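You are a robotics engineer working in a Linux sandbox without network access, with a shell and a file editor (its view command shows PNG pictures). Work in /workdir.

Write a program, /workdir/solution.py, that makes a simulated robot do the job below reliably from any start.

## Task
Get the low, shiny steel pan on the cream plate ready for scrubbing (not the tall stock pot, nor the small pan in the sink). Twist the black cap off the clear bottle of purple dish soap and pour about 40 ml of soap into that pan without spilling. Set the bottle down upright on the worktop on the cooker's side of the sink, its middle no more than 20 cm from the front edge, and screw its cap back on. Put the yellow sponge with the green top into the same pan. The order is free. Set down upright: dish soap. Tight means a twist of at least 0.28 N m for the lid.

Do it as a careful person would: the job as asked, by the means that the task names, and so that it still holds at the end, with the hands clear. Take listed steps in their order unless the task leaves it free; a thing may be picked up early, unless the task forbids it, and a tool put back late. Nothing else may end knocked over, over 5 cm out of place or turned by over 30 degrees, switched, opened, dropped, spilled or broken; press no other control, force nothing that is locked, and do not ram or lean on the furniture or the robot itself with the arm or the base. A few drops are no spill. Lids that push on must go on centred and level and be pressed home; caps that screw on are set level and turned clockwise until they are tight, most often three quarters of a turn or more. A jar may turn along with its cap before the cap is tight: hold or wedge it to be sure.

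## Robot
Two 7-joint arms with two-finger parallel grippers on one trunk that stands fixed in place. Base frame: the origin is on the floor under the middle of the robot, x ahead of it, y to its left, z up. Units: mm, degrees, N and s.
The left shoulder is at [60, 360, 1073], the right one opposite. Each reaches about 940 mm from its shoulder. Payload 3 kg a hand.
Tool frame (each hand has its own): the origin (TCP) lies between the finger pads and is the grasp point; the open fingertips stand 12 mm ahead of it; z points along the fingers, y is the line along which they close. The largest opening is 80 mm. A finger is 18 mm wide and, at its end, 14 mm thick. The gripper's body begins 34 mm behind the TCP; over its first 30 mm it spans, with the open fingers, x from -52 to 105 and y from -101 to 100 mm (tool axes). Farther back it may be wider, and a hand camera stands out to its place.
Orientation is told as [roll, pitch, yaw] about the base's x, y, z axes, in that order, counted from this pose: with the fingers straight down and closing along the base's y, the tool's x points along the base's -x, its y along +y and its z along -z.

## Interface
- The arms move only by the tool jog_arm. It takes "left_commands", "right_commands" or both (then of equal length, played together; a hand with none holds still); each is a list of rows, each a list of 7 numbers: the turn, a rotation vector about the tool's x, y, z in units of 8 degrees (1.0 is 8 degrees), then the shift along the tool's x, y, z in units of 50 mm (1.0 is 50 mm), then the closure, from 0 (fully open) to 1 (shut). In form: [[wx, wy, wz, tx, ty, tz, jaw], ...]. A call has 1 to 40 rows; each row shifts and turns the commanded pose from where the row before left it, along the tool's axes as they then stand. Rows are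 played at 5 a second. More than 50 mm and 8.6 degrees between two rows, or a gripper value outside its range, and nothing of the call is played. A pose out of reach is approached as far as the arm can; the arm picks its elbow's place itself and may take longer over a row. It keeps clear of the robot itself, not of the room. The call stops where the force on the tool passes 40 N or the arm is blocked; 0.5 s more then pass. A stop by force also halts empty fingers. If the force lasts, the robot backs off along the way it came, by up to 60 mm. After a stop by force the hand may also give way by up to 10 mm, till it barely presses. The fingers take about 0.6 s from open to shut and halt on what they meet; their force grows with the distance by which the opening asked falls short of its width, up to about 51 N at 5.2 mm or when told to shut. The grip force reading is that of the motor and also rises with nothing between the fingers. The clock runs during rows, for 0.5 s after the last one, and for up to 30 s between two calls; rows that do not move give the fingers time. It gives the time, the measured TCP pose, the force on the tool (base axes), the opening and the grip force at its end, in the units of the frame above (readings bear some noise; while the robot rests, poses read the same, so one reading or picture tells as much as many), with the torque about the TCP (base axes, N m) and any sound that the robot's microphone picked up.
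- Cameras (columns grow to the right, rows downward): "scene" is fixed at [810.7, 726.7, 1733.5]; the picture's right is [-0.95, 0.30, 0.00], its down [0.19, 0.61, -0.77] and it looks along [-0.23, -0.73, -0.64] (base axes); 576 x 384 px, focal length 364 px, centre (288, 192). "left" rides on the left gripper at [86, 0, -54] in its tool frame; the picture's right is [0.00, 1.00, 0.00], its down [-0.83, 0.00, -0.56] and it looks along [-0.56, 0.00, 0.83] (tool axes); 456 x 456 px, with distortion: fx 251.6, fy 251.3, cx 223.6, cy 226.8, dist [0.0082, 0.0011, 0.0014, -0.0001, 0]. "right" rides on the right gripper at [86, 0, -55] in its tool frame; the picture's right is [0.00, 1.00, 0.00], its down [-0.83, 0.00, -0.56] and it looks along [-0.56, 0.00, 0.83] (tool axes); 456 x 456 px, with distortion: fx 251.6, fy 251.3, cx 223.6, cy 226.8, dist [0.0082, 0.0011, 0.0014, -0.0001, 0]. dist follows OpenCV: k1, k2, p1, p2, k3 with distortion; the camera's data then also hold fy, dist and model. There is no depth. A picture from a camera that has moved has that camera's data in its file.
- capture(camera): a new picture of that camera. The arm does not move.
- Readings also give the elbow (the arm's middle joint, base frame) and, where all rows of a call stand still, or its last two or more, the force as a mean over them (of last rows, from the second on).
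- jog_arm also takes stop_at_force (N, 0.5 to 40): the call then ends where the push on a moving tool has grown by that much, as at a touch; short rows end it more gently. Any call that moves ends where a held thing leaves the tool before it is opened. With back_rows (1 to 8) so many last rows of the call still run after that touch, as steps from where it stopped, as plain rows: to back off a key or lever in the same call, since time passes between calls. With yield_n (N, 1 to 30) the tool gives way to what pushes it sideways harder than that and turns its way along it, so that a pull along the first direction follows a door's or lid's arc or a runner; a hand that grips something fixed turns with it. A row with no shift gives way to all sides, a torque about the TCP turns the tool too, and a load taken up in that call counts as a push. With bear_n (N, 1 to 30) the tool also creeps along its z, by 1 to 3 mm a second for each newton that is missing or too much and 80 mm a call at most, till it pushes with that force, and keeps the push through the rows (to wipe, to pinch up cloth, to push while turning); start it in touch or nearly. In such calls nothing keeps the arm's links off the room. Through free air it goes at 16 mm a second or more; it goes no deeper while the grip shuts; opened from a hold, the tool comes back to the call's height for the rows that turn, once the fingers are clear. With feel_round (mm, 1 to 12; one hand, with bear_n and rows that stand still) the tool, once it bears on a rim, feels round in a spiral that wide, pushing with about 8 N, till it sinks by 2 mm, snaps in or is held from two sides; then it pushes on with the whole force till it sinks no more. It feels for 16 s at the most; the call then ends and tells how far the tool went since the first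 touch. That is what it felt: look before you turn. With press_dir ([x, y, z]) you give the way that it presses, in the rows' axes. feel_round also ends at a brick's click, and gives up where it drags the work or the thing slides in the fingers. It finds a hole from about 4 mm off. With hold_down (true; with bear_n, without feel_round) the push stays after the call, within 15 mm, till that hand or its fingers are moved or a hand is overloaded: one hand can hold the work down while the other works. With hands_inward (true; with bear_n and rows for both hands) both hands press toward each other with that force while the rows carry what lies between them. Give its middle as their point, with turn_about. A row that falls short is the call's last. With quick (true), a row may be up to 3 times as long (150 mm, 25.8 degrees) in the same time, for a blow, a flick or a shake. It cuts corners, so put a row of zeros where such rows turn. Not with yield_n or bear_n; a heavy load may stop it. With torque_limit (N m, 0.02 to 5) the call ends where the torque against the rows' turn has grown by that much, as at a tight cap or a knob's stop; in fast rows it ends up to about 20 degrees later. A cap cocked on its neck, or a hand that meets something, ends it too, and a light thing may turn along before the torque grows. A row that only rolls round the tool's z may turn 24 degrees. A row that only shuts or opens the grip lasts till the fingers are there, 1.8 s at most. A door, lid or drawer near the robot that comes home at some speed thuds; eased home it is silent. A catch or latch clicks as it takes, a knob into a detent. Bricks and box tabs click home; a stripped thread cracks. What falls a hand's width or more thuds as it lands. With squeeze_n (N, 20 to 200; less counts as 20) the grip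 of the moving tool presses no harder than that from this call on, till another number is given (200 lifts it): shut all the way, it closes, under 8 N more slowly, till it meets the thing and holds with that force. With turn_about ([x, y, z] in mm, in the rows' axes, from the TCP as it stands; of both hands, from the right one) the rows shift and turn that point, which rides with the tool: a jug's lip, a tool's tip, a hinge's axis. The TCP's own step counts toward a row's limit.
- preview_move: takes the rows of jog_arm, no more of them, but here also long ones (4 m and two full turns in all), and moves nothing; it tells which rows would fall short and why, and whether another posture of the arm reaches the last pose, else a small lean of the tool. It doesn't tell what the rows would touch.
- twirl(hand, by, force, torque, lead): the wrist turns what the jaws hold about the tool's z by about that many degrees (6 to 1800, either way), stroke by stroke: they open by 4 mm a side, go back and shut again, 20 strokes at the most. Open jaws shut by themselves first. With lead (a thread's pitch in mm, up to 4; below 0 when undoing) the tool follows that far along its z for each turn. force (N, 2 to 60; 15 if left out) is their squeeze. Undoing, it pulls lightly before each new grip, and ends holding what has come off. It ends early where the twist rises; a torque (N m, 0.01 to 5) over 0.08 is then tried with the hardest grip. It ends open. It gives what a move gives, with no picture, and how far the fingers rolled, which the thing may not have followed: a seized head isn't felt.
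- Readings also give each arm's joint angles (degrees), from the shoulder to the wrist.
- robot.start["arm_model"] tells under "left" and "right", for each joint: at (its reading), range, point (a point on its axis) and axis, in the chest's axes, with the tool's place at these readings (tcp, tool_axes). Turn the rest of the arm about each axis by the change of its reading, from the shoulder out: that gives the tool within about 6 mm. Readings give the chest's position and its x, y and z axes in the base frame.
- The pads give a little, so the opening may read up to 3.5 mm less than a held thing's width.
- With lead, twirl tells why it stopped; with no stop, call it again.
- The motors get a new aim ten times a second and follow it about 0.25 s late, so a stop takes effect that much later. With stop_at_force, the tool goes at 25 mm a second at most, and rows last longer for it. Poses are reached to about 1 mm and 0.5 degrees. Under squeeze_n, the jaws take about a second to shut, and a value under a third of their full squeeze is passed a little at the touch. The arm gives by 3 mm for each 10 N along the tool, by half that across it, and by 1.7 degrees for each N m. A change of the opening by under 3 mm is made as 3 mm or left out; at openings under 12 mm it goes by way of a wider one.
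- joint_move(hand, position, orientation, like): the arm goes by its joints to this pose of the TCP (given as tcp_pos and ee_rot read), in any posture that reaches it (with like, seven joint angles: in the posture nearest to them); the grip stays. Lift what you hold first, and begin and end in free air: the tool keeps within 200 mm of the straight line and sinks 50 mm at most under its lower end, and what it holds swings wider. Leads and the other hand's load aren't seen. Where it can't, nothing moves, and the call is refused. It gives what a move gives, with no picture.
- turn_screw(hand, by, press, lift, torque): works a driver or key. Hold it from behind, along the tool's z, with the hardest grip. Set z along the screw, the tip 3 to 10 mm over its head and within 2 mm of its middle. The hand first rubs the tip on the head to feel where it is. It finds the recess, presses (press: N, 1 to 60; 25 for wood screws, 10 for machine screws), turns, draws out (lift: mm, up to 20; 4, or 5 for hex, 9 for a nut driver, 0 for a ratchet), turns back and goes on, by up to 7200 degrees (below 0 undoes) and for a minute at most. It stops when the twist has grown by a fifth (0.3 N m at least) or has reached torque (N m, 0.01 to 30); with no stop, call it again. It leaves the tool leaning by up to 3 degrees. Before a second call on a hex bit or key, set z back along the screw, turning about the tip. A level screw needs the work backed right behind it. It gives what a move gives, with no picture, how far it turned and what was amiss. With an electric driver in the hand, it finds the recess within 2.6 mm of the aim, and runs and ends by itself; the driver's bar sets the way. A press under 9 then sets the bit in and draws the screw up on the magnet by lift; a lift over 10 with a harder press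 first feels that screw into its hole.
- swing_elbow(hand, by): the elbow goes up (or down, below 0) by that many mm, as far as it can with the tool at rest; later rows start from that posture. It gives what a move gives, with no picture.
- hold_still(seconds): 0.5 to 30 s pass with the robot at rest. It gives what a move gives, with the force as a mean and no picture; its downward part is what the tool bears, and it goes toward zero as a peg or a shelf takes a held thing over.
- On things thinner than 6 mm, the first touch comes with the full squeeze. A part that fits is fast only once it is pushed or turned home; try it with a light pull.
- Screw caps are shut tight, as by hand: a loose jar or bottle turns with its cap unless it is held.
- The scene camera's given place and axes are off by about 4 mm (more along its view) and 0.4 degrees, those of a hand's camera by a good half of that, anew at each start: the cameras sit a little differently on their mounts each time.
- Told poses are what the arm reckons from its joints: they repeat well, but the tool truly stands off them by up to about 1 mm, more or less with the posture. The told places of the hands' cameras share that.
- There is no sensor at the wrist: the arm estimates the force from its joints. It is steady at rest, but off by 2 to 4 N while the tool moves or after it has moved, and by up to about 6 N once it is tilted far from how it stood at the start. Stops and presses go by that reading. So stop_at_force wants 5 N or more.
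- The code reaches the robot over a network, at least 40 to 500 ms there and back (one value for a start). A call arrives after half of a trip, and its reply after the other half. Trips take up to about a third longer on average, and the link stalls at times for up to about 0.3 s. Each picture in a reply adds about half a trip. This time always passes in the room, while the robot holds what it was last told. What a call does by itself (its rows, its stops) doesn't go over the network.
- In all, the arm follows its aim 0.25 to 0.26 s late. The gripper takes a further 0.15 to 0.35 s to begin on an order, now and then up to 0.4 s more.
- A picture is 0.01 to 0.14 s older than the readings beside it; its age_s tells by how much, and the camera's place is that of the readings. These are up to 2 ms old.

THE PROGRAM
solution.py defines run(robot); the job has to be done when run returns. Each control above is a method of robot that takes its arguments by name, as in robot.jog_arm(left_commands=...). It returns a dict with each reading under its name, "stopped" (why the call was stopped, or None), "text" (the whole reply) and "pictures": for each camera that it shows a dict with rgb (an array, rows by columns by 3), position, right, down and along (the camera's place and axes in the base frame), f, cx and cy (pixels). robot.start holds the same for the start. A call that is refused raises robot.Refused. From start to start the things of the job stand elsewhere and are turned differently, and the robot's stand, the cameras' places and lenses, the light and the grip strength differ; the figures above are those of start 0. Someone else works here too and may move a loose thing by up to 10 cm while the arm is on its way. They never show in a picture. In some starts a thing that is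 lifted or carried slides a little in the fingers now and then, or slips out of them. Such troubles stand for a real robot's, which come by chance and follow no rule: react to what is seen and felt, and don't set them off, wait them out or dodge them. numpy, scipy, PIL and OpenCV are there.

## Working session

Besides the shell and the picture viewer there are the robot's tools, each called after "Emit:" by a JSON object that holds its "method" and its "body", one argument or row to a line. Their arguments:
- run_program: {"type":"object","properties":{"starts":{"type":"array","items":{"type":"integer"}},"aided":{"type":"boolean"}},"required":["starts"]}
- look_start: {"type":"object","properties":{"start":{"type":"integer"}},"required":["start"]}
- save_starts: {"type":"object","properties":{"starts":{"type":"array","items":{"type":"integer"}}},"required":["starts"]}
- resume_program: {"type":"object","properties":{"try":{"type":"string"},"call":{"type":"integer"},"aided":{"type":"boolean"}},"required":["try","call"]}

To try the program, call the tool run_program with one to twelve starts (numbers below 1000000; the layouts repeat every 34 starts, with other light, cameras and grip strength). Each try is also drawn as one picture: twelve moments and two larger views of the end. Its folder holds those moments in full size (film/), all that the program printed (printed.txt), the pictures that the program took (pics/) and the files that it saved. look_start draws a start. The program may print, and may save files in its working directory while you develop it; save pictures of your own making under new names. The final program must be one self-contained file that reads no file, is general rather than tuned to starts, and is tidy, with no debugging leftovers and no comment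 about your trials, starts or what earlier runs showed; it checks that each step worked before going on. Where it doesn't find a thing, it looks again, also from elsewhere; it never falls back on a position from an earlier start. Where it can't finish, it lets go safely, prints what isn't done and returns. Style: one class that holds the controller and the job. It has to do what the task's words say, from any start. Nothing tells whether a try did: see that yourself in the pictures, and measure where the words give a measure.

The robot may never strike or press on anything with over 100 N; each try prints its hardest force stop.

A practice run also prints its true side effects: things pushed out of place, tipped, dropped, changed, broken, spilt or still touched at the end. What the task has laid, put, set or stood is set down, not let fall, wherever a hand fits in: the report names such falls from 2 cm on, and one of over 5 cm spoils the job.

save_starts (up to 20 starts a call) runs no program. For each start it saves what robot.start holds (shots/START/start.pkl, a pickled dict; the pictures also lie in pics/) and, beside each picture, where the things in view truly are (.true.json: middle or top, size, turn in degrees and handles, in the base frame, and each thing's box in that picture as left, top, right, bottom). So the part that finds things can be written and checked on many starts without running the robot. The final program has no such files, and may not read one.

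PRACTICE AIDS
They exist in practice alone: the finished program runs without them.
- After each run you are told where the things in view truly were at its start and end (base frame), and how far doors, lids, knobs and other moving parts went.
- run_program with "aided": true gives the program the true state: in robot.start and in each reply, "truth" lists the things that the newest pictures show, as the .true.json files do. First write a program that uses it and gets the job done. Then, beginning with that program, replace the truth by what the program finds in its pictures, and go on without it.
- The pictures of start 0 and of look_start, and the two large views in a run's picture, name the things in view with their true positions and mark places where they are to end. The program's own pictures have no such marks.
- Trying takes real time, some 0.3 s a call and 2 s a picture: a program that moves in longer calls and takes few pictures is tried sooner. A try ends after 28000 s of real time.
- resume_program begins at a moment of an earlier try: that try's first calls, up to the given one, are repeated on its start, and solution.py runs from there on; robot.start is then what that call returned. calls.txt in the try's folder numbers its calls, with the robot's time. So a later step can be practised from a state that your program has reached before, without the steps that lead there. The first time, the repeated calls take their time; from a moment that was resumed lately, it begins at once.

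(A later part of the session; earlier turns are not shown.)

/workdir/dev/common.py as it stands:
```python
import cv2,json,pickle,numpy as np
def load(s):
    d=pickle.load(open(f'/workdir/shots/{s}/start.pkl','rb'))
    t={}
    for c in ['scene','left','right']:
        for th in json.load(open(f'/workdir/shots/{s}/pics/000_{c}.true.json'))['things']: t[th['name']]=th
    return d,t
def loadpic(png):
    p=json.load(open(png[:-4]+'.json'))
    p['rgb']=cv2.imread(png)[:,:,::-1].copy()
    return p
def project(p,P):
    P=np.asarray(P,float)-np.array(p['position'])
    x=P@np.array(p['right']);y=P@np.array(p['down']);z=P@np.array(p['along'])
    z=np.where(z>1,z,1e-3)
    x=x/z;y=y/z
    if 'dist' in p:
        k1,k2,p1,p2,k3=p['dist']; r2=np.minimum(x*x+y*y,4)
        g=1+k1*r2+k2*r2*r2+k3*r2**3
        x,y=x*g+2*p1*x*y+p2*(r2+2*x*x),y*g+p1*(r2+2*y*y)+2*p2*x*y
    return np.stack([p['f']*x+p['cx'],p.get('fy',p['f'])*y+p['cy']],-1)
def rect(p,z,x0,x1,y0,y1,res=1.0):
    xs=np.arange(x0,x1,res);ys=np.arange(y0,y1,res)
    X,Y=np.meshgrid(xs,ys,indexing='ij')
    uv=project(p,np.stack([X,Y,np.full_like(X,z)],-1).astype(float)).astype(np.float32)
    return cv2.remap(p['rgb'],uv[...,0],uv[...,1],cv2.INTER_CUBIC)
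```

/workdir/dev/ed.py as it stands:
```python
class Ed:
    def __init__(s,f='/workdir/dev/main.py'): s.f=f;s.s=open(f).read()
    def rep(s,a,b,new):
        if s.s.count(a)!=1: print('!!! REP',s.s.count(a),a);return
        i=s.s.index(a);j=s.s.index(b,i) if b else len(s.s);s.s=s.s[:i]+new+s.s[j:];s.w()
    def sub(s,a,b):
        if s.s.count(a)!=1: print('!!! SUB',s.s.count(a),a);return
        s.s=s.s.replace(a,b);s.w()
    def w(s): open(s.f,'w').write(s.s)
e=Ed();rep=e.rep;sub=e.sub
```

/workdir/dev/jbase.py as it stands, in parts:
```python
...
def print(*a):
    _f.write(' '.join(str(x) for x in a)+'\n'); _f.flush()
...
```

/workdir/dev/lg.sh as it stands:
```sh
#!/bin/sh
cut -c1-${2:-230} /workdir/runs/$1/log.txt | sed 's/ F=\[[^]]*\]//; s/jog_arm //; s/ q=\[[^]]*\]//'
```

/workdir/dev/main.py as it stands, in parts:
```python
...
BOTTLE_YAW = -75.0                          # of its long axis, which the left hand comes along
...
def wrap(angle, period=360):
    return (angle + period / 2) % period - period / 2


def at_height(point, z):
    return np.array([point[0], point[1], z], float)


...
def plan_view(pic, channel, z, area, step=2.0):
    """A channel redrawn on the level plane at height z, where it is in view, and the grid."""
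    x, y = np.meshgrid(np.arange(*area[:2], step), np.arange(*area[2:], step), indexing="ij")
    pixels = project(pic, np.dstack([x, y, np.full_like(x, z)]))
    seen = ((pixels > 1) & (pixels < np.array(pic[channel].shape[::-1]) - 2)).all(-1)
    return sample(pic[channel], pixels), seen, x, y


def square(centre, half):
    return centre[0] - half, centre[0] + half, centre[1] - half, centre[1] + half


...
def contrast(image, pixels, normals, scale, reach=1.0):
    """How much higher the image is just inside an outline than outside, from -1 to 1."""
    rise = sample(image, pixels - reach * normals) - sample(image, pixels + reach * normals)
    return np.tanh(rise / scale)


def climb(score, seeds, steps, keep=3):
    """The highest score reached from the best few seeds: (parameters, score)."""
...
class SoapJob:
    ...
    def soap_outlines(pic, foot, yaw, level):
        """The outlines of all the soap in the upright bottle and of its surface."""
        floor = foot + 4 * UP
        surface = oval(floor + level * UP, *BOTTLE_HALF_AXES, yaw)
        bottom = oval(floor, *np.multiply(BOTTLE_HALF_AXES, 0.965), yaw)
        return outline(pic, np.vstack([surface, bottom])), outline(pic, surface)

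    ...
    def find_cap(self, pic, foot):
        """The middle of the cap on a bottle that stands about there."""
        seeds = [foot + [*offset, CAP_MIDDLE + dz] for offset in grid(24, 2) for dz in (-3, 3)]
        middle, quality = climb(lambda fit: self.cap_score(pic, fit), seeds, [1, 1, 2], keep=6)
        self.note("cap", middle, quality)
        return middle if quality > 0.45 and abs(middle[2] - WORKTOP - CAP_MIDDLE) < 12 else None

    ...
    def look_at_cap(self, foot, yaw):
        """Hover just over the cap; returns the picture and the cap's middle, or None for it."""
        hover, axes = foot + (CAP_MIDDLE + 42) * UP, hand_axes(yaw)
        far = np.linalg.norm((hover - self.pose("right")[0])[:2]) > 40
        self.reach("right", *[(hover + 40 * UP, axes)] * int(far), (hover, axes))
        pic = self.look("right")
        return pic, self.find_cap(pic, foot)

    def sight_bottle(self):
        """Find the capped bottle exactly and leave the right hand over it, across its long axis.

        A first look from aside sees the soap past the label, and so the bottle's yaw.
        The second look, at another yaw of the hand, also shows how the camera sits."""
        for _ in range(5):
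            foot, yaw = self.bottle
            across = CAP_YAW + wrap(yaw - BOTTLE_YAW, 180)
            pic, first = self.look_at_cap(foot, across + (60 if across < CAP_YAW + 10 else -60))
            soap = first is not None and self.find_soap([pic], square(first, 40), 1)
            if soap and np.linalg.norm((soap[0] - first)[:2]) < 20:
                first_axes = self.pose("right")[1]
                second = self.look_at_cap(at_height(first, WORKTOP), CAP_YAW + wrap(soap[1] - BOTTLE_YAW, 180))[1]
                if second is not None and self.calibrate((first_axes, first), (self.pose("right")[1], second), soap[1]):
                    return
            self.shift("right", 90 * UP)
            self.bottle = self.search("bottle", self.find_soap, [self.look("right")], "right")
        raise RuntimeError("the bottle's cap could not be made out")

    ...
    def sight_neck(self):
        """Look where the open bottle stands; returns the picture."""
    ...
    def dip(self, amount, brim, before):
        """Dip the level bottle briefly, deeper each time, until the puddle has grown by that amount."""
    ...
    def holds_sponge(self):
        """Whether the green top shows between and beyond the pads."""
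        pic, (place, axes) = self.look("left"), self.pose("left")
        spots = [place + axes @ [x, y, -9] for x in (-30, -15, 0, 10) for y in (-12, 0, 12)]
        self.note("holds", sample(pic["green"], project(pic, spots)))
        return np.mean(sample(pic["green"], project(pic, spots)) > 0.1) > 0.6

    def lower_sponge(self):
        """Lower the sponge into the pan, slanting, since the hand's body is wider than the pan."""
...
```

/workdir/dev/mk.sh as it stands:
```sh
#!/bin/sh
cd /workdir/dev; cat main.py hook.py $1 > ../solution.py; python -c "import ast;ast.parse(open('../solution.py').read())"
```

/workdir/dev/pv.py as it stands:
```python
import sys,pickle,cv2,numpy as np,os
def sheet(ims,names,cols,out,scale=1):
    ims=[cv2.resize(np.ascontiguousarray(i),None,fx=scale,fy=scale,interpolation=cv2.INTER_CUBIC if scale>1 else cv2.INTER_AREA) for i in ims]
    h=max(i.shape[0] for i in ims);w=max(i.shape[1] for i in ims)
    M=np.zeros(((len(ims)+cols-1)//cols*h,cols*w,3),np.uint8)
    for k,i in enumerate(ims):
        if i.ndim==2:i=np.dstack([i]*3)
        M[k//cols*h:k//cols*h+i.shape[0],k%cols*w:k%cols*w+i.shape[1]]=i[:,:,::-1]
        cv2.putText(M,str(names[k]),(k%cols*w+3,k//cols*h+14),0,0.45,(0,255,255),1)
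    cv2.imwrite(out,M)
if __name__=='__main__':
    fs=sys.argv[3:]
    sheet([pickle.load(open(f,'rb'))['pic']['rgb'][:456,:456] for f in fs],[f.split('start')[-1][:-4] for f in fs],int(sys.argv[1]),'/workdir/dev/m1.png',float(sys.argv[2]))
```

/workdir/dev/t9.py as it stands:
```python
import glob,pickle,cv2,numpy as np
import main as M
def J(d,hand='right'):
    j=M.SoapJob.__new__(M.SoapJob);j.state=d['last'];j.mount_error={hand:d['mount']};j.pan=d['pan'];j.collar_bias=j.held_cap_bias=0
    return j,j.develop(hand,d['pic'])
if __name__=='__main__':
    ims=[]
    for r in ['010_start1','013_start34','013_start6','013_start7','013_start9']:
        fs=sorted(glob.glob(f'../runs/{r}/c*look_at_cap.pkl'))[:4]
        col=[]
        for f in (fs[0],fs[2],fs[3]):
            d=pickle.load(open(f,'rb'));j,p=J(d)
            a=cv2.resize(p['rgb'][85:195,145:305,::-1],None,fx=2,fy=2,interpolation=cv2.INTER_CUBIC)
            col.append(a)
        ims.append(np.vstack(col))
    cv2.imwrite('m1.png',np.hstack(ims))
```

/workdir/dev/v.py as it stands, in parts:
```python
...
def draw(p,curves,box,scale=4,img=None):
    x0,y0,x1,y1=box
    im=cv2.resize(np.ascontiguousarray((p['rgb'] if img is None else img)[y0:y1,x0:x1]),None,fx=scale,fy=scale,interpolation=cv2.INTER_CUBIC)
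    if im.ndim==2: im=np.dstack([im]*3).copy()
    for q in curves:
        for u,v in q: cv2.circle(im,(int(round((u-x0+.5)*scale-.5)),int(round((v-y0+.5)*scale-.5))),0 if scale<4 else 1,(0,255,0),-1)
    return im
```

```bash
cd /workdir/dev; cat > t11.py <<'E'
from t9 import *
from v import draw
ims=[]
for r in ['010_start1','013_start34','013_start6','013_start7','013_start9']:
    f=sorted(glob.glob(f'../runs/{r}/c*look_at_cap.pkl'))[0]
    d=pickle.load(open(f,'rb'));j,p=J(d);t=d['truth']['dish soap bottle']
    cap=j.find_cap(p,M.at_height(t['centre'],900))
    out=[]
    for mode in range(3):
        def ol(f):
            foot=M.at_height(cap,900)+f[2]*p['right']
            return j.soap_outlines(p,foot,f[0],f[1])
        def sc(f):
            w,s=ol(f)
            if mode==0: return M.contrast(p['purple'],*s,0.15).mean()
            if mode==1: return M.contrast(p['purple'],*s,0.3).mean()
            if mode==2: return M.contrast(p['purple'],*s,0.15)[s[1][:,1]>-.3].mean()
        fit,q=M.climb(sc,[[y,l,o] for y in range(0,180,10) for l in range(30,80,5) for o in (-4,0,4)],[4,3,1])
        out.append((np.round([M.wrap(fit[0]-t['yaw'],180),*fit[1:],q],1).tolist()))
    print(r,out)
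    w,s=ol(fit);ims.append(draw(p,[s[0]],(170,90,270,190),4)[...,::-1])
cv2.imwrite('m1.png',np.hstack(ims))
E
python t11.py
```

```text
010_start1 [[2.1, 33.3, -0.8, 0.5], [2.9, 34.7, -0.2, 0.3], [5.7, 36.5, 0.5, 0.8]]
013_start34 [[-14.0, 14.0, -9.1, 0.4], [-8.1, 28.1, -5.8, 0.3], [5.5, 50.4, 0.5, 0.7]]
013_start6 [[16.2, 50.7, 6.5, 0.4], [1.4, 32.7, -0.4, 0.3], [4.2, 34.4, -0.1, 0.7]]
013_start7 [[-5.0, 32.0, -1.0, 0.5], [-2.3, 32.7, -1.0, 0.3], [-2.4, 34.4, -0.9, 0.7]]
013_start9 [[-3.9, 35.9, -3.7, 0.5], [-2.1, 37.1, -3.4, 0.3], [-3.6, 38.8, -3.5, 0.7]]
```

View /workdir/dev/m1.png

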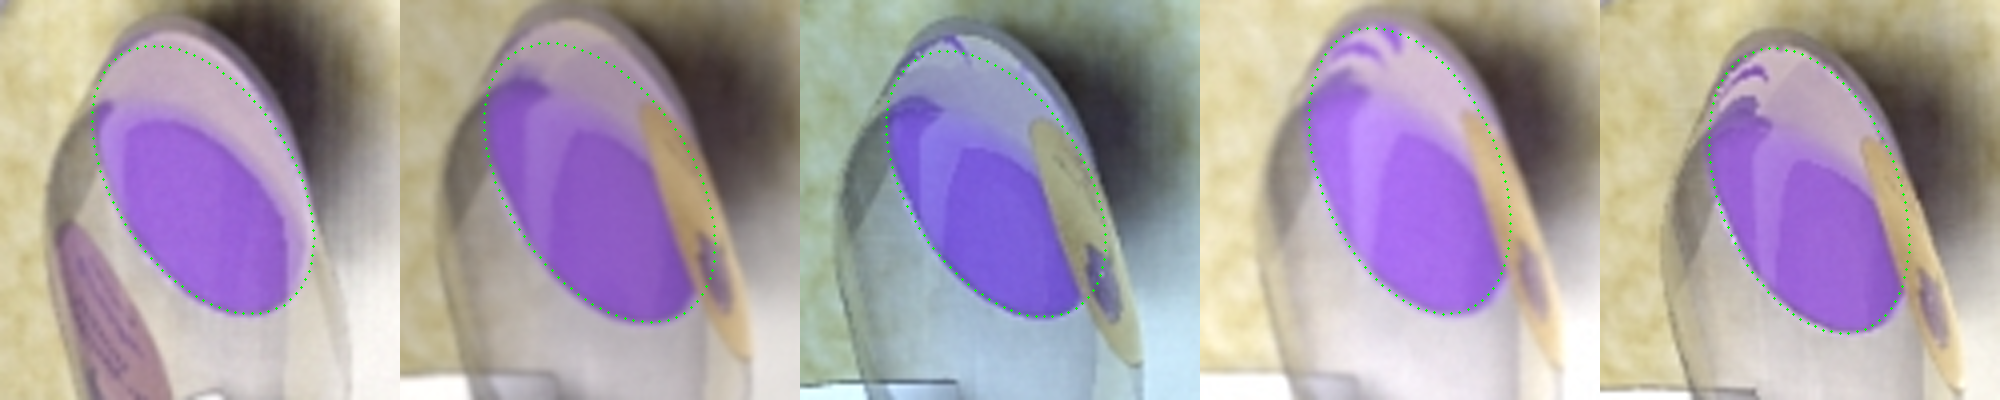

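```bash
cd /workdir/dev; python - <<'E'
from ed import *
sub('''        for _ in range(5):
            self.sight_bottle()
            foot, yaw = self.bottle
            askew = wrap(yaw - BOTTLE_YAW, 180)
            if np.linalg.norm(foot - self.spot) < 15 and abs(askew) < 5:
''','''        for again in range(6):
            self.sight_bottle()
            foot, yaw = self.bottle
            askew = wrap(yaw - BOTTLE_YAW, 180)
            if again and np.linalg.norm(foot - self.spot) < 15 and abs(askew) < 12:
''')
E
sh mk.sh
```

```text
(no output)
```

Emit:
{"method": "run_program", "body": {
  "starts": [6,7,9,10,11,12],
  "aided": true
}}

```text
start 6: the program ran to its end; ended at 238 s after 102 calls; force stops 0; side effects: none; picture: runs/014_start6/film.png
truly, at the start (base frame, mm): dish soap bottle middle [630.0, -180.0, 1051.0], turned -90.0 degrees; steel pan middle [845.0, 37.0, 956.0], turned -90.0 degrees; sink bench top [610.0, 80.0, 900.0], turned -90.0 degrees; sponge middle [549.0, 187.0, 916.0]; lid middle [630.0, -180.0, 1189.0], turned -90.0 degrees
truly, at the end (base frame, mm): dish soap bottle middle [587.0, -185.0, 1051.0], turned -73.0 degrees; steel pan middle [845.0, 37.0, 956.0], turned -90.0 degrees; sink bench top [610.0, 80.0, 900.0], turned -90.0 degrees; sponge middle [817.0, 44.0, 930.0]; lid middle [587.0, -185.0, 1190.0], turned -159.0 degrees; spoon middle [675.0, -10.0, 904.0], turned -70.0 degrees; stock pot middle [860.0, 328.0, 1047.0], turned -46.0 degrees; dinner plate middle [843.0, 34.0, 912.0], turned -90.0 degrees; dinner plate middle [845.0, 302.0, 919.0], turned -90.0 degrees; dinner plate middle [845.0, 302.0, 912.0], turned -90.0 degrees
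truly, parts that move: cold tap turns from 0 (shut) to 90 (open) degrees: 0 at the start, 0 to 0 on the way, 0 at the end; tap spout turns from -70 (shut) to 70 (open) degrees: 22 at the start, 22 to 22 on the way, 22 at the end; sink window lock turns from 0 (shut) to 90 (open) degrees: 0 at the start, 0 to 0 on the way, 0 at the end; pot cupboard door turns from 0 (shut) to 100 (open) degrees: 0 at the start, 0 to 0 on the way, 0 at the end
Poured 36 ml.
t 238.0 calls 102 pics 23

start 7: the program ran to its end; ended at 350 s after 161 calls; force stops 0; side effects: none; picture: runs/014_start7/film.png
truly, at the start (base frame, mm): dish soap bottle middle [680.0, -130.0, 1051.0], turned -90.0 degrees; steel pan middle [895.0, 87.0, 956.0], turned -90.0 degrees; sink bench top [660.0, 130.0, 900.0], turned -90.0 degrees; sponge middle [596.0, 76.0, 916.0]; lid middle [680.0, -130.0, 1189.0], turned -90.0 degrees
truly, at the end (base frame, mm): dish soap bottle middle [634.0, -133.0, 1051.0], turned -74.0 degrees; steel pan middle [895.0, 87.0, 956.0], turned -90.0 degrees; sink bench top [660.0, 130.0, 900.0], turned -90.0 degrees; sponge middle [871.0, 93.0, 930.0]; spoon middle [725.0, 40.0, 904.0], turned -70.0 degrees; stock pot middle [910.0, 378.0, 1047.0], turned -46.0 degrees; dinner plate middle [893.0, 84.0, 912.0], turned -90.0 degrees; dinner plate middle [895.0, 352.0, 919.0], turned -90.0 degrees; dinner plate middle [895.0, 352.0, 912.0], turned -90.0 degrees
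truly, parts that move: cold tap turns from 0 (shut) to 90 (open) degrees: 0 at the start, 0 to 0 on the way, 0 at the end; tap spout turns from -70 (shut) to 70 (open) degrees: 22 at the start, 22 to 22 on the way, 22 at the end; sink window lock turns from 0 (shut) to 90 (open) degrees: 0 at the start, 0 to 0 on the way, 0 at the end
Poured 45 ml.
Not done: screwing the cap on (the cap is no longer in the hand).
t 350.1 calls 161 pics 34

start 9: the program ran to its end; ended at 338 s after 149 calls; force stops 0; side effects: sponge was let fall 3 cm into its place; picture: runs/014_start9/film.png
truly, at the start (base frame, mm): dish soap bottle middle [680.0, -130.0, 1051.0], turned -90.0 degrees; steel pan middle [895.0, 87.0, 956.0], turned -90.0 degrees; sink bench top [660.0, 130.0, 900.0], turned -90.0 degrees; sponge middle [589.0, 117.0, 916.0]; lid middle [680.0, -130.0, 1189.0], turned -90.0 degrees
truly, at the end (base frame, mm): dish soap bottle middle [636.0, -139.0, 1051.0], turned -72.0 degrees; steel pan middle [895.0, 87.0, 956.0], turned -90.0 degrees; sink bench top [660.0, 130.0, 900.0], turned -90.0 degrees; sponge middle [881.0, 88.0, 930.0]; lid middle [636.0, -139.0, 1190.0], turned -155.0 degrees; spoon middle [725.0, 40.0, 904.0], turned -70.0 degrees; stock pot middle [910.0, 378.0, 1047.0], turned -46.0 degrees; dinner plate middle [893.0, 84.0, 912.0], turned -90.0 degrees; dinner plate middle [895.0, 352.0, 919.0], turned -90.0 degrees; dinner plate middle [895.0, 352.0, 912.0], turned -90.0 degrees
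truly, parts that move: cold tap turns from 0 (shut) to 90 (open) degrees: 0 at the start, 0 to 0 on the way, 0 at the end; tap spout turns from -70 (shut) to 70 (open) degrees: 22 at the start, 22 to 22 on the way, 22 at the end; sink window lock turns from 0 (shut) to 90 (open) degrees: 0 at the start, 0 to 0 on the way, 0 at the end
Poured 46 ml.
t 338.3 calls 149 pics 35

start 10: the program ran to its end; ended at 271 s after 105 calls; force stops 0; side effects: sponge was let fall 3 cm into its place; picture: runs/014_start10/film.png
truly, at the start (base frame, mm): dish soap bottle middle [580.0, -130.0, 1051.0], turned -90.0 degrees; steel pan middle [795.0, 87.0, 956.0], turned -90.0 degrees; sink bench top [560.0, 130.0, 900.0], turned -90.0 degrees; sponge middle [495.0, 186.0, 916.0]; lid middle [580.0, -130.0, 1189.0], turned -90.0 degrees
truly, at the end (base frame, mm): dish soap bottle middle [531.0, -132.0, 1051.0], turned -74.0 degrees; steel pan middle [795.0, 87.0, 956.0], turned -90.0 degrees; sink bench top [560.0, 130.0, 900.0], turned -90.0 degrees; sponge middle [767.0, 93.0, 930.0]; lid middle [531.0, -132.0, 1189.0], turned -163.0 degrees; spoon middle [625.0, 40.0, 904.0], turned -70.0 degrees; stock pot middle [810.0, 378.0, 1047.0], turned -46.0 degrees; dinner plate middle [793.0, 84.0, 912.0], turned -90.0 degrees; dinner plate middle [795.0, 352.0, 919.0], turned -90.0 degrees; dinner plate middle [795.0, 352.0, 912.0], turned -90.0 degrees
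truly, parts that move: cold tap turns from 0 (shut) to 90 (open) degrees: 0 at the start, 0 to 0 on the way, 0 at the end; tap spout turns from -70 (shut) to 70 (open) degrees: 22 at the start, 22 to 22 on the way, 22 at the end; sink window lock turns from 0 (shut) to 90 (open) degrees: 0 at the start, 0 to 0 on the way, 0 at the end; pot cupboard door turns from 0 (shut) to 100 (open) degrees: 0 at the start, 0 to 0 on the way, 0 at the end
Poured 34 ml.
t 271.0 calls 105 pics 24

start 11: the program ran to its end; ended at 321 s after 144 calls; force stops 0; side effects: none; picture: runs/014_start11/film.png
truly, at the start (base frame, mm): dish soap bottle middle [626.0, -149.0, 1051.0], turned 86.0 degrees; steel pan middle [845.0, 87.0, 956.0], turned -90.0 degrees; sink bench top [610.0, 130.0, 900.0], turned -90.0 degrees; sponge middle [541.0, 224.0, 916.0]; lid middle [626.0, -149.0, 1189.0], turned 86.0 degrees
truly, at the end (base frame, mm): dish soap bottle middle [583.0, -133.0, 1051.0], turned 105.0 degrees; steel pan middle [845.0, 87.0, 956.0], turned -90.0 degrees; sink bench top [610.0, 130.0, 900.0], turned -90.0 degrees; sponge middle [817.0, 94.0, 930.0]; lid middle [583.0, -133.0, 1189.0], turned 17.0 degrees; spoon middle [675.0, 40.0, 904.0], turned -70.0 degrees; stock pot middle [860.0, 378.0, 1047.0], turned -46.0 degrees; dinner plate middle [843.0, 84.0, 912.0], turned -90.0 degrees; dinner plate middle [845.0, 352.0, 919.0], turned -90.0 degrees; dinner plate middle [845.0, 352.0, 912.0], turned -90.0 degrees
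truly, parts that move: cold tap turns from 0 (shut) to 90 (open) degrees: 0 at the start, 0 to 0 on the way, 0 at the end
Poured 37 ml.
t 320.9 calls 144 pics 31

start 12: the program ran to its end; ended at 462 s after 206 calls; force stops 0; side effects: sponge was let fall 3 cm into its place; picture: runs/014_start12/film.png
truly, at the start (base frame, mm): dish soap bottle middle [630.0, -130.0, 1051.0], turned -90.0 degrees; steel pan middle [845.0, 87.0, 956.0], turned -90.0 degrees; sink bench top [610.0, 130.0, 900.0], turned -90.0 degrees; sponge middle [543.0, 218.0, 916.0]; lid middle [630.0, -130.0, 1189.0], turned -90.0 degrees
truly, at the end (base frame, mm): dish soap bottle middle [585.0, -137.0, 1051.0], turned -75.0 degrees; steel pan middle [845.0, 87.0, 956.0], turned -90.0 degrees; sink bench top [610.0, 130.0, 900.0], turned -90.0 degrees; sponge middle [822.0, 91.0, 930.0]; lid middle [585.0, -137.0, 1190.0], turned -165.0 degrees; spoon middle [675.0, 40.0, 904.0], turned -70.0 degrees; stock pot middle [860.0, 378.0, 1047.0], turned -46.0 degrees; dinner plate middle [843.0, 84.0, 912.0], turned -90.0 degrees; dinner plate middle [845.0, 352.0, 919.0], turned -90.0 degrees; dinner plate middle [845.0, 352.0, 912.0], turned -90.0 degrees
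truly, parts that move: cold tap turns from 0 (shut) to 90 (open) degrees: 0 at the start, 0 to 0 on the way, 0 at the end; tap spout turns from -70 (shut) to 70 (open) degrees: 22 at the start, 22 to 22 on the way, 22 at the end; sink window lock turns from 0 (shut) to 90 (open) degrees: 0 at the start, 0 to 0 on the way, 0 at the end; pot cupboard door turns from 0 (shut) to 100 (open) degrees: 0 at the start, 0 to 0 on the way, 0 at the end
Poured 57 ml.
t 461.7 calls 206 pics 46
```

```bash
cd /workdir/dev; cat > sm.sh <<'E'
#!/bin/sh
# short summary of the pour and events in each run
for d in /workdir/runs/$1_start*; do echo "== $(basename $d)"
grep -E "dip [0-9]|PUDDLE|GONE|level \[|proud|HEARD|left the|slip" $d/log.txt | sed 's/ F=\[[^]]*\]//; s/jog_arm //; s/ q=\[[^]]*\]//; s/^ *//; s/level \[\(.*\)\] .*/L[\1]/; s/dip \([0-9.]*\)0* /\1:/' | cut -c1-220 | tr '\n' ' ' | tr -s ' '; echo; done
E
chmod +x sm.sh; ./sm.sh 014
```

```text
== 014_start10
L[-0.8 -1.24 41.64] 0.80:0.97 1.50:3.08 2.20:8.00 2.90:17.07 3.47:24.07 3.87:34.63 4.07:41.59 L[-1.65 -1.32 34.77] PUDDLE 41.59 GONE 31.11 proud [-0.36 0.29 3.44] 
== 014_start11
L[-1.19 -1.99 46.18] 0.80:0.02 L[-1.01 -2.2 46.21] PUDDLE 0.02 GONE -0.11 L[-0.84 -2.47 46.33] PUDDLE 0.02 GONE -0.65 0.80:0.30 1.50:3.15 2.20:4.52 2.90:7.10 3.60:23.06 4.02:35.36 4.22:44.65 L[-1.15 -2.63 38.75] PUDDLE 44.66 GONE 33.67 proud [0.27 0.3 3.09] 
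== 014_start12
L[-0.59 -3.74 51.86] L[-0.13 -3.8 51.72] PUDDLE 0.00 GONE 0.63 0.80:0.02 1.50:3.42 L[-0.67 -4.04 51.37] PUDDLE 3.42 GONE 2.21 0.80:-0.02 1.50:1.46 2.20:3.72 2.90:19.29 3.33:27.45 3.56:37.48 L[-0.32 -3.68 45.03] PUDDLE 40.90 GONE 30.95 L[-0.26 -3.99 45.12] PUDDLE 33.95 GONE 30.52 0.80:3.05 1.00:3.04 1.20:2.72 1.40:2.51 1.60:2.32 1.80:1.25 2.00:1.23 2.20:1.25 2.40:1.23 2.60:17.43 L[-0.37 -3.92 38.64] PUDDLE 50.96 GONE 59.87 proud [-0.8 0.34 2.2 ] 
== 014_start6
L[ 0.34 -2.22 43.85] 0.80:2.75 1.50:6.48 2.20:17.20 2.77:26.99 3.10:36.73 3.30:45.34 L[ 0.16 -3. 36.55] PUDDLE 45.34 GONE 33.05 proud [-0.22 0.53 4.5 ] 
== 014_start7
L[ 0.03 -0.78 41.79] 0.80:3.86 1.50:11.44 2.20:20.97 2.68:32.31 2.88:41.31 L[-0.85 -1.33 35.15] PUDDLE 41.31 GONE 30.08 0.80:0.11 1.00:0.19 1.20:4.75 1.40:11.43 L[-0.47 -1.13 31.94] PUDDLE 44.52 GONE 44.63 proud [-10.16 -4.09 23.83] proud [-3.14 -3.6 22.51] [143] let_go r t=314.5 p=[575.8, -155.5, 1289.5] r=[-0.2, -0.2, 89.9] o=79.9 HEARD ['thud, thud'] [144] let_go r t=317.3 p=[534.6, -307.6, 1330.5] r=[0.2, 0.1, 15.0] o=79.9 HEARD ['thud, thud'] 
== 014_start9
L[-1.76 -0.95 42.14] 0.80:1.14 1.50:3.38 2.20:10.18 2.90:17.91 3.45:29.00 3.73:36.58 3.93:43.68 L[-2.9 -1.35 35.57] PUDDLE 43.68 GONE 29.77 0.80:-0.07 1.00:-0.07 1.20:-0.02 1.40:-0.03 1.60:-0.03 1.80:-0.06 2.00:-0.04 2.20:8.41 L[-2.76 -1.23 31.41] PUDDLE 41.17 GONE 48.59 proud [ 0.37 -0.13 2.92] 
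```

```bash
cd /workdir/dev; python - <<'E'
from t9 import *
rows=[]
for r in ['014_start10','014_start6','014_start9']:
    col=[]
    for f in sorted(glob.glob(f'../runs/{r}/c*dip.pkl'))[1:7]+['']:
        if not f: break
        d=pickle.load(open(f,'rb'));j,p=J(d)
        for k in range(3): p[k]=np.float32(p['rgb'][...,k])
        A=M.square(j.pan,100)
        col.append(np.dstack([M.plan_view(p,k,M.PAN_FLOOR+2,A,.8)[0] for k in (2,1,0)]))
    while len(col)<6: col.append(col[0]*0)
    rows.append(np.hstack(col))
cv2.imwrite('m1.png',np.uint8(np.vstack(rows)))
E
```

```text
(no output)
```

View /workdir/dev/m1.png

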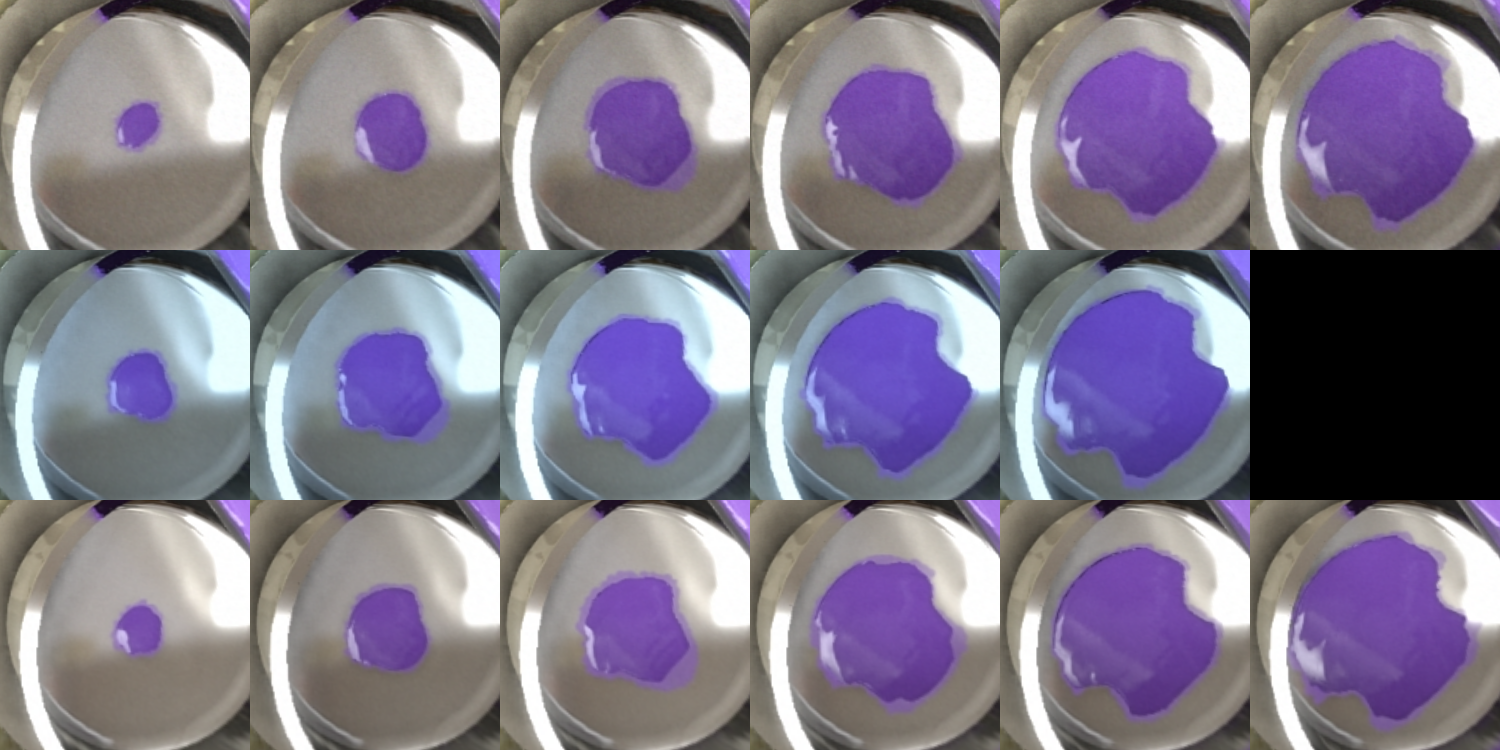

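```bash
cd /workdir/dev; cat > op.sh <<'E'
#!/bin/sh
# lines where a held opening changes
python - "$1" <<'P'
import re,sys
last={}
for l in open(f'/workdir/runs/{sys.argv[1]}/log.txt'):
    m=re.match(r'\[(\d+)\] (\w+) (\w+) ([lr]) t=(\S+) p=(\[.*?\]) r=(\[.*?\]) F=(\[.*?\]) o=(\S+) q=\[.*?\](.*)',l)
    if m:
        h=m[4];o=float(m[9])
        if h in last and .15<abs(o-last[h][0])<12 and o<65 or 'left the' in m[10] or 'HEARD' in m[10]: print(m[1],m[2],h,last[h][1],'->',m[5],m[6],m[7],last[h][0],'->',o,m[10][:150])
        last[h]=o,m[5]
    elif 'truth dish' in l and float(l.split()[-1])>1 and float(l.split()[-1])<30: print(l.strip())
P
E
chmod +x op.sh; for s in 11 12 7; do echo == $s; ./op.sh 014_start$s; done; ./lg.sh 014_start7 170 | grep -E "held|lid|seat_cap|collar" | tail -42
```

```text
== 11
41 dip l 102.9 -> 104.5 [686.0, 74.4, 1074.6] [-89.9, -0.5, 15.2] 59.2 -> 58.0   
59 pour l 138.7 -> 140.9 [577.3, -116.0, 1092.1] [134.3, -90.0, 150.7] 59.2 -> 58.3   
60 watch_pan l 140.9 -> 143.7 [684.9, 74.6, 1096.7] [154.9, -89.6, 130.4] 58.3 -> 58.0   
== 12
36 pour l 49.6 -> 98.9 [581.4, -120.9, 1091.1] [-88.4, -89.6, 13.3] 58.6 -> 52.5   
56 dip l 133.9 -> 138.2 [687.6, 70.8, 1075.3] [-89.7, -1.5, 14.9] 58.4 -> 56.6   
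63 pour l 148.1 -> 156.0 [576.0, -116.9, 1092.5] [-100.2, -90.0, 25.2] 56.6 -> 55.4   
truth dish soap bottle [584.0, -144.0, 1053.0] -75.00 3
113 watch_pan l 252.4 -> 255.6 [688.9, 70.1, 1098.4] [-38.4, -89.9, -36.9] 58.6 -> 56.8   
truth dish soap bottle [695.0, 48.0, 1101.0] -75.00 2
truth dish soap bottle [584.0, -142.0, 1053.0] -75.00 2
== 7
58 pour l 79.6 -> 127.9 [632.9, -118.0, 1091.7] [-161.8, -89.9, 86.6] 59.4 -> 59.0   
81 pour r 135.6 -> 170.5 [654.4, -294.7, 1238.5] [0.3, -0.1, 29.7] 33.1 -> 32.8   
143 let_go r 312.9 -> 314.5 [575.8, -155.5, 1289.5] [-0.2, -0.2, 89.9] 32.8 -> 79.9   HEARD ['thud, thud']
144 let_go r 314.5 -> 317.3 [534.6, -307.6, 1330.5] [0.2, 0.1, 15.0] 79.9 -> 79.9   HEARD ['thud, thud']
          truth lid [637.0, -129.0, 1189.0] -99.00 0
          truth lid [633.0, -133.0, 1189.0] -73.00 0
          truth lid [637.0, -132.0, 1190.0] -73.00 1
          truth lid [636.0, -133.0, 1199.0] -51.00 1
          truth lid [637.0, -134.0, 1236.0] 109.00 1
       collar [ 633.28 -136.4 ] 0.60
       held cap [-11.65   1.19  16.7   27.02] 0.52
          truth lid [860.0, -83.0, 1120.0] -4.00 56
          truth lid [654.0, -295.0, 1238.0] 124.00 1
          truth lid [637.0, -134.0, 1235.0] 109.00 1
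       collar [ 632.7  -135.77] 0.61
          truth lid [612.0, -283.0, 1018.0] 168.00 44
          truth lid [860.0, -82.0, 1120.0] -4.00 56
          truth lid [860.0, -83.0, 1119.0] -4.00 56
          truth lid [655.0, -295.0, 1239.0] 124.00 1
          truth lid [636.0, -133.0, 1235.0] 110.00 1
       collar [ 633.2  -134.58] 0.59
          truth lid [612.0, -282.0, 1017.0] 168.00 44
          truth lid [637.0, -132.0, 1235.0] 109.00 1
       collar [ 635.09 -133.66] 0.59
       held cap [ 1.77 -2.51 -0.22  1.81] 0.71
[126] seat_cap r t=256.8 p=[642.2, -130.2, 1210.5] r=[-0.3, 22.0, 14.9] o=32.8  
[127] seat_cap r t=258.8 p=[642.0, -130.1, 1197.3] r=[-0.3, 22.8, 15.0] o=32.8 !! stopped in row 7 (right han
          truth lid [642.0, -130.0, 1197.0] 109.00 24
[128] seat_cap r t=276.0 p=[634.1, -134.3, 1193.6] r=[0.7, 21.3, 17.3] o=32.8  
[129] seat_cap r t=277.1 p=[633.7, -133.9, 1193.8] r=[0.5, 21.9, 16.9] o=32.8 !! stopped in row 2 (right hand):
          truth lid [633.0, -134.0, 1193.0] 111.00 19
[130] seat_cap r t=278.2 p=[636.1, -132.7, 1203.8] r=[0.3, 24.7, 15.8] o=32.8  
          truth lid [639.0, -131.0, 1235.0] 110.00 3
       collar [ 630.34 -137.3 ] 0.68
       held cap [ 2.02 -2.65 -0.37 -1.34] 0.65
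[133] seat_cap r t=282.1 p=[637.9, -133.9, 1213.5] r=[0.0, 22.8, 15.0] o=32.8  
[134] seat_cap r t=284.2 p=[638.1, -132.9, 1197.2] r=[0.0, 25.0, 15.1] o=32.8 !! stopped in row 7 (right hand
          truth lid [638.0, -133.0, 1197.0] 110.00 22
[135] seat_cap r t=301.4 p=[635.7, -137.4, 1191.7] r=[2.2, 22.3, 19.6] o=32.8  
[136] seat_cap r t=302.5 p=[635.0, -137.3, 1192.0] r=[2.0, 22.1, 19.3] o=32.8 !! stopped in row 3 (right hand
          truth lid [635.0, -137.0, 1191.0] 114.00 18
[137] seat_cap r t=303.9 p=[636.1, -136.1, 1201.4] r=[1.2, 25.4, 17.6] o=32.8  
          truth lid [634.0, -135.0, 1236.0] 110.00 4
       collar [ 630.72 -140.05] 0.63
       held cap [-3.73 -0.57 12.58 20.4 ] 0.32
          truth lid [575.0, -155.0, 1290.0] -175.00 5
```

```bash
cd /workdir/dev; for s in 6 9 10 11 12; do echo $s $(./lg.sh 014_start$s | grep -E "held cap|shut |cap \[" | tail -5 | tr -s ' '); done; python - <<'E'
from t9 import *
ims=[]
for r,i in [('014_start7',0),('014_start7',3),('014_start6',0),('014_start12',0),('014_start12',-1),('014_start10',0)]:
    f=sorted(glob.glob(f'../runs/{r}/c*sight_neck.pkl'))[i]
    d=pickle.load(open(f,'rb'))
    ims.append(cv2.resize(d['pic']['rgb'][190:400,170:280,::-1],None,fx=3,fy=3,interpolation=cv2.INTER_CUBIC))
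cv2.imwrite('m1.png',np.uint8(255*(np.hstack(ims)/255)**.7))
E
```

```text
6 cap [ 585.39 -183.16 1189.5 ] 0.63 held cap [ 0.29 -0.4 0.28 1.08] 0.65 held cap [ 1.81 0.13 -0.82 1.64] 0.71 cap [ 590.79 -183.07 1189.98] 0.66 shut 1189.50
9 cap [ 635.09 -138.2 1189.66] 0.66 held cap [ 2.67 -0.23 0.05 1.83] 0.73 held cap [0.43 0.04 1.33 1.3 ] 0.73 cap [ 634.35 -139.68 1189.68] 0.65 shut 1189.66
10 cap [ 532.21 -132.02 1189.11] 0.63 held cap [ 1.71 -0.5 -0.04 1.25] 0.71 held cap [ 2.31 -0.11 -0.19 1.23] 0.69 cap [ 531.1 -133.02 1189.08] 0.67 shut 1189.11
11 cap [ 580.51 -132.49 1190.6 ] 0.66 held cap [ 3.73 -0.37 -1.6 0.89] 0.70 held cap [ 2.11 -0.7 -1.29 0.74] 0.71 cap [ 581.67 -134.2 1190.41] 0.66 shut 1190.60
12 cap [ 585.24 -137.65 1189.48] 0.63 held cap [ 5.11 0.5 -2.35 1.23] 0.73 held cap [ 3.99 0.81 -1.45 1.23] 0.76 cap [ 581.11 -136.82 1189.98] 0.65 shut 1189.48
```

View /workdir/dev/m1.png

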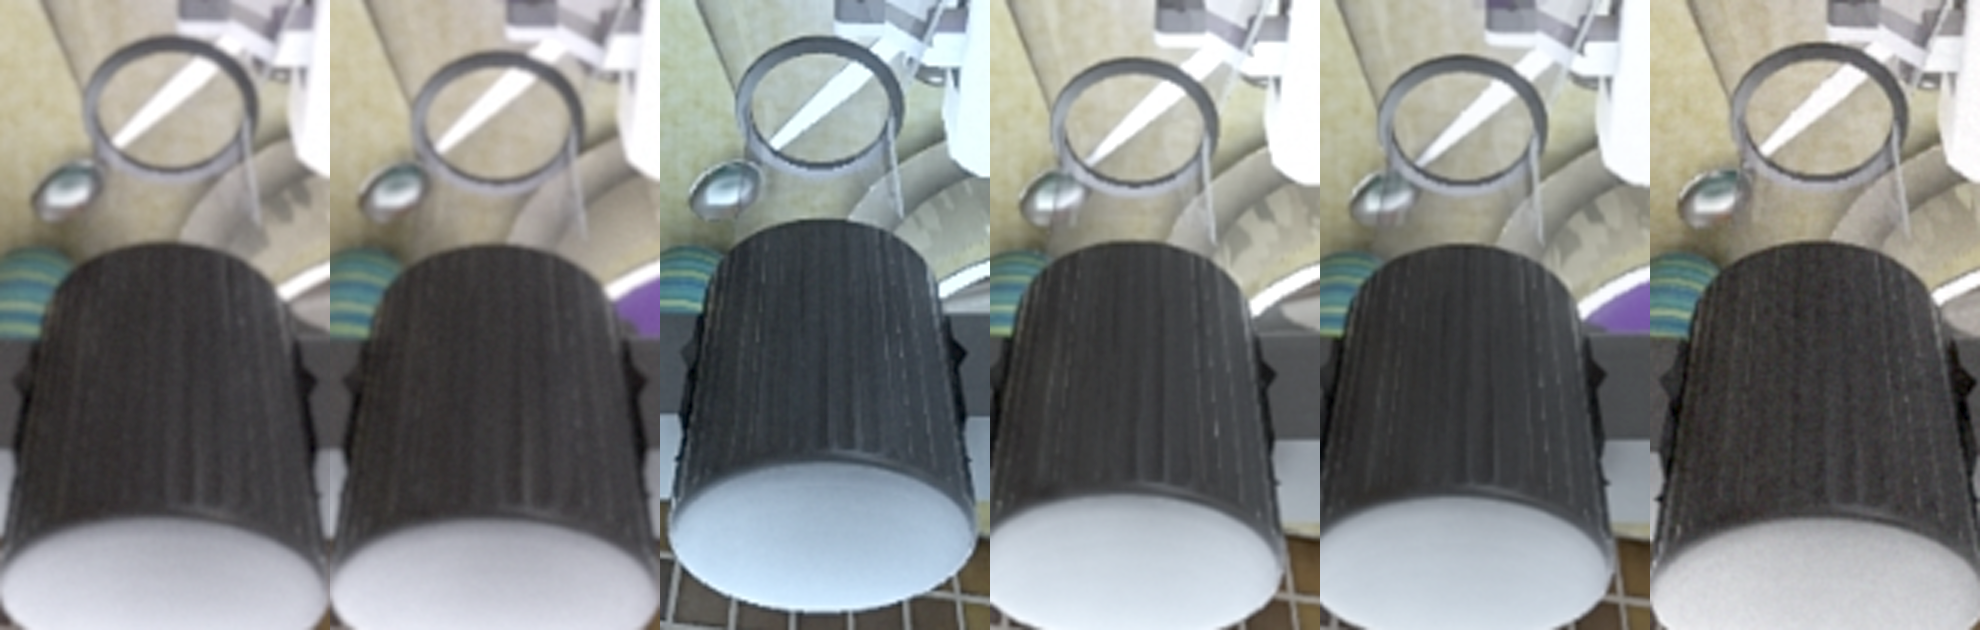

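```bash
cd /workdir/dev; for s in 6 9 10 12; do echo == $s; cut -c1-200 ../runs/014_start$s/log.txt | sed 's/jog_arm //; s/ q=\[[^]]*\]//' | grep -A14 "holds \[" | grep -v "capture\|truth lid\|truth dish" | cut -c1-150 | head -9;  grep "screw_on twirl" ../runs/014_start$s/log.txt | cut -c1-330| sed 's/ q=\[[^]]*\]//' ; done; python - <<'E'
from t9 import *
ims=[]
for r in ['014_start6','014_start9','014_start10']:
    col=[]
    for f in [sorted(glob.glob(f'../runs/{r}/c*holds_sponge.pkl'))[-1]]+sorted(glob.glob(f'../runs/{r}/c*lower_sponge.pkl'))[:1]:
        col.append(pickle.load(open(f,'rb'))['pic']['rgb'][100:,70:390,::-1])
    ims+=col
cv2.imwrite('m1.png',np.hstack(ims))
E
```

```text
== 6
       holds [0.13 0.12 0.12 0.13 0.13 0.12 0.15 0.17 0.14 0.19 0.16 0.16]
[94] lower_sponge l t=225.0 p=[832.0, 37.5, 1091.5] r=[0.1, 26.9, 157.5] F=[1.2, -1.6, -1.7] o=43.2  
[95] lower_sponge l t=227.4 p=[832.8, 36.8, 1025.6] r=[0.1, 26.9, 157.5] F=[3.1, 0.1, -0.8] o=43.2  
[96] lower_sponge l t=231.0 p=[831.9, 37.0, 981.3] r=[-0.3, 27.2, 157.0] F=[1.4, -1.5, -1.0] o=43.2  
          truth sponge [807.0, 48.0, 958.0] None None
[98] lower_sponge l t=232.5 p=[831.9, 37.1, 981.4] r=[-0.3, 27.2, 157.0] F=[1.2, -1.4, -0.8] o=70.0  
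[99] lower_sponge l t=234.5 p=[832.8, 37.5, 1090.7] r=[0.3, 27.2, 157.2] F=[1.3, -0.2, -0.6] o=70.0  
          truth sponge [817.0, 44.0, 930.0] None None
[101] lower_sponge l t=237.0 p=[608.5, 130.1, 1211.9] r=[-0.1, 27.1, 157.4] F=[2.7, 2.1, -0.8] o=70.0  
[77] screw_on twirl r t=194.5 p=[590.1, -183.7, 1191.5] r=[-0.7, -0.6, -16.1] F=[-1.2, 1.9, -0.4] o=51.2 !! the twist at the wrist rose to the torque asked for 
== 9
       holds [0.14 0.13 0.14 0.14 0.16 0.13 0.17 0.16 0.17 0.18 0.17 0.17]
[141] lower_sponge l t=323.6 p=[886.8, 84.0, 1091.0] r=[-0.2, 28.5, 161.7] F=[0.1, 2.1, -1.8] o=43.0  
[142] lower_sponge l t=325.3 p=[886.0, 84.9, 1026.2] r=[0.2, 28.9, 161.5] F=[-2.4, 3.5, -1.3] o=43.0  
[143] lower_sponge l t=329.2 p=[887.2, 84.4, 981.2] r=[-0.3, 28.6, 161.2] F=[0.0, 1.6, -0.5] o=43.0  
          truth sponge [867.0, 91.0, 961.0] None None
[145] lower_sponge l t=330.8 p=[887.2, 84.3, 981.0] r=[-0.3, 28.6, 161.2] F=[-0.1, 1.6, -0.5] o=70.2  
[146] lower_sponge l t=332.9 p=[886.8, 84.8, 1091.5] r=[0.0, 28.4, 161.4] F=[-0.2, 3.0, -2.5] o=70.2  
          truth sponge [881.0, 88.0, 930.0] None None
[148] lower_sponge l t=336.2 p=[657.6, 160.1, 1210.1] r=[0.3, 28.6, 162.0] F=[-1.8, 2.3, -1.8] o=70.2  
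[124] screw_on twirl r t=291.5 p=[633.6, -139.3, 1192.8] r=[0.6, 0.4, -37.0] F=[-1.5, 1.0, 2.0] o=51.1 !! the twist at the wrist rose to the torque asked for 
== 10
       holds [0.14 0.13 0.15 0.15 0.16 0.17 0.17 0.19 0.15 0.18 0.2  0.18]
[97] lower_sponge l t=256.5 p=[783.3, 89.2, 1090.7] r=[0.3, 26.5, 159.2] F=[-1.8, -1.7, -2.2] o=41.1  
[98] lower_sponge l t=258.5 p=[782.8, 88.3, 1025.6] r=[0.1, 27.3, 159.7] F=[-1.3, -0.9, -0.3] o=41.1  
[99] lower_sponge l t=262.4 p=[782.0, 88.1, 981.3] r=[-0.1, 26.9, 159.6] F=[-2.0, -1.1, 0.0] o=41.1  
          truth sponge [754.0, 97.0, 958.0] None None
[101] lower_sponge l t=264.5 p=[782.1, 88.1, 981.5] r=[-0.1, 26.9, 159.6] F=[-2.1, -1.5, 0.2] o=70.2  
[102] lower_sponge l t=266.8 p=[782.5, 89.1, 1090.9] r=[-0.2, 27.0, 159.2] F=[0.0, -0.2, 0.2] o=70.2  
          truth sponge [767.0, 93.0, 930.0] None None
[104] lower_sponge l t=269.8 p=[555.8, 174.1, 1209.8] r=[-0.2, 27.2, 159.3] F=[0.3, -1.7, -1.6] o=70.2  
[80] screw_on twirl r t=222.3 p=[529.1, -132.3, 1191.8] r=[0.6, -0.3, -14.1] F=[-0.3, 0.7, 0.3] o=51.0 !! the twist at the wrist rose to the torque asked for 
== 12
       holds [0.14 0.14 0.13 0.13 0.14 0.12 0.15 0.13 0.15 0.17 0.18 0.18]
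[198] lower_sponge l t=448.2 p=[833.8, 85.8, 1092.4] r=[0.0, 27.2, 160.7] F=[-0.3, -0.8, -0.1] o=42.9  
[199] lower_sponge l t=450.0 p=[834.8, 84.3, 1025.5] r=[0.0, 27.3, 160.3] F=[0.0, 0.4, 1.1] o=42.9  
[200] lower_sponge l t=453.7 p=[833.5, 84.8, 981.5] r=[0.3, 26.8, 160.4] F=[-0.4, 0.6, 0.9] o=42.9  
          truth sponge [812.0, 93.0, 962.0] None None
[202] lower_sponge l t=455.4 p=[833.6, 84.7, 981.8] r=[0.3, 26.8, 160.4] F=[-0.6, 0.5, 0.9] o=69.9  
[203] lower_sponge l t=457.6 p=[834.6, 84.0, 1090.4] r=[-0.2, 26.7, 160.7] F=[0.6, -0.7, -0.5] o=69.9  
          truth sponge [822.0, 91.0, 930.0] None None
[205] lower_sponge l t=460.5 p=[606.0, 167.9, 1209.9] r=[0.0, 27.2, 160.1] F=[0.6, -0.3, 0.2] o=69.9  
[181] screw_on twirl r t=416.2 p=[582.3, -137.1, 1190.8] r=[0.8, 0.8, -14.4] F=[-0.2, -0.9, 0.0] o=50.9 !! the twist at the wrist rose to the torque asked for 
```

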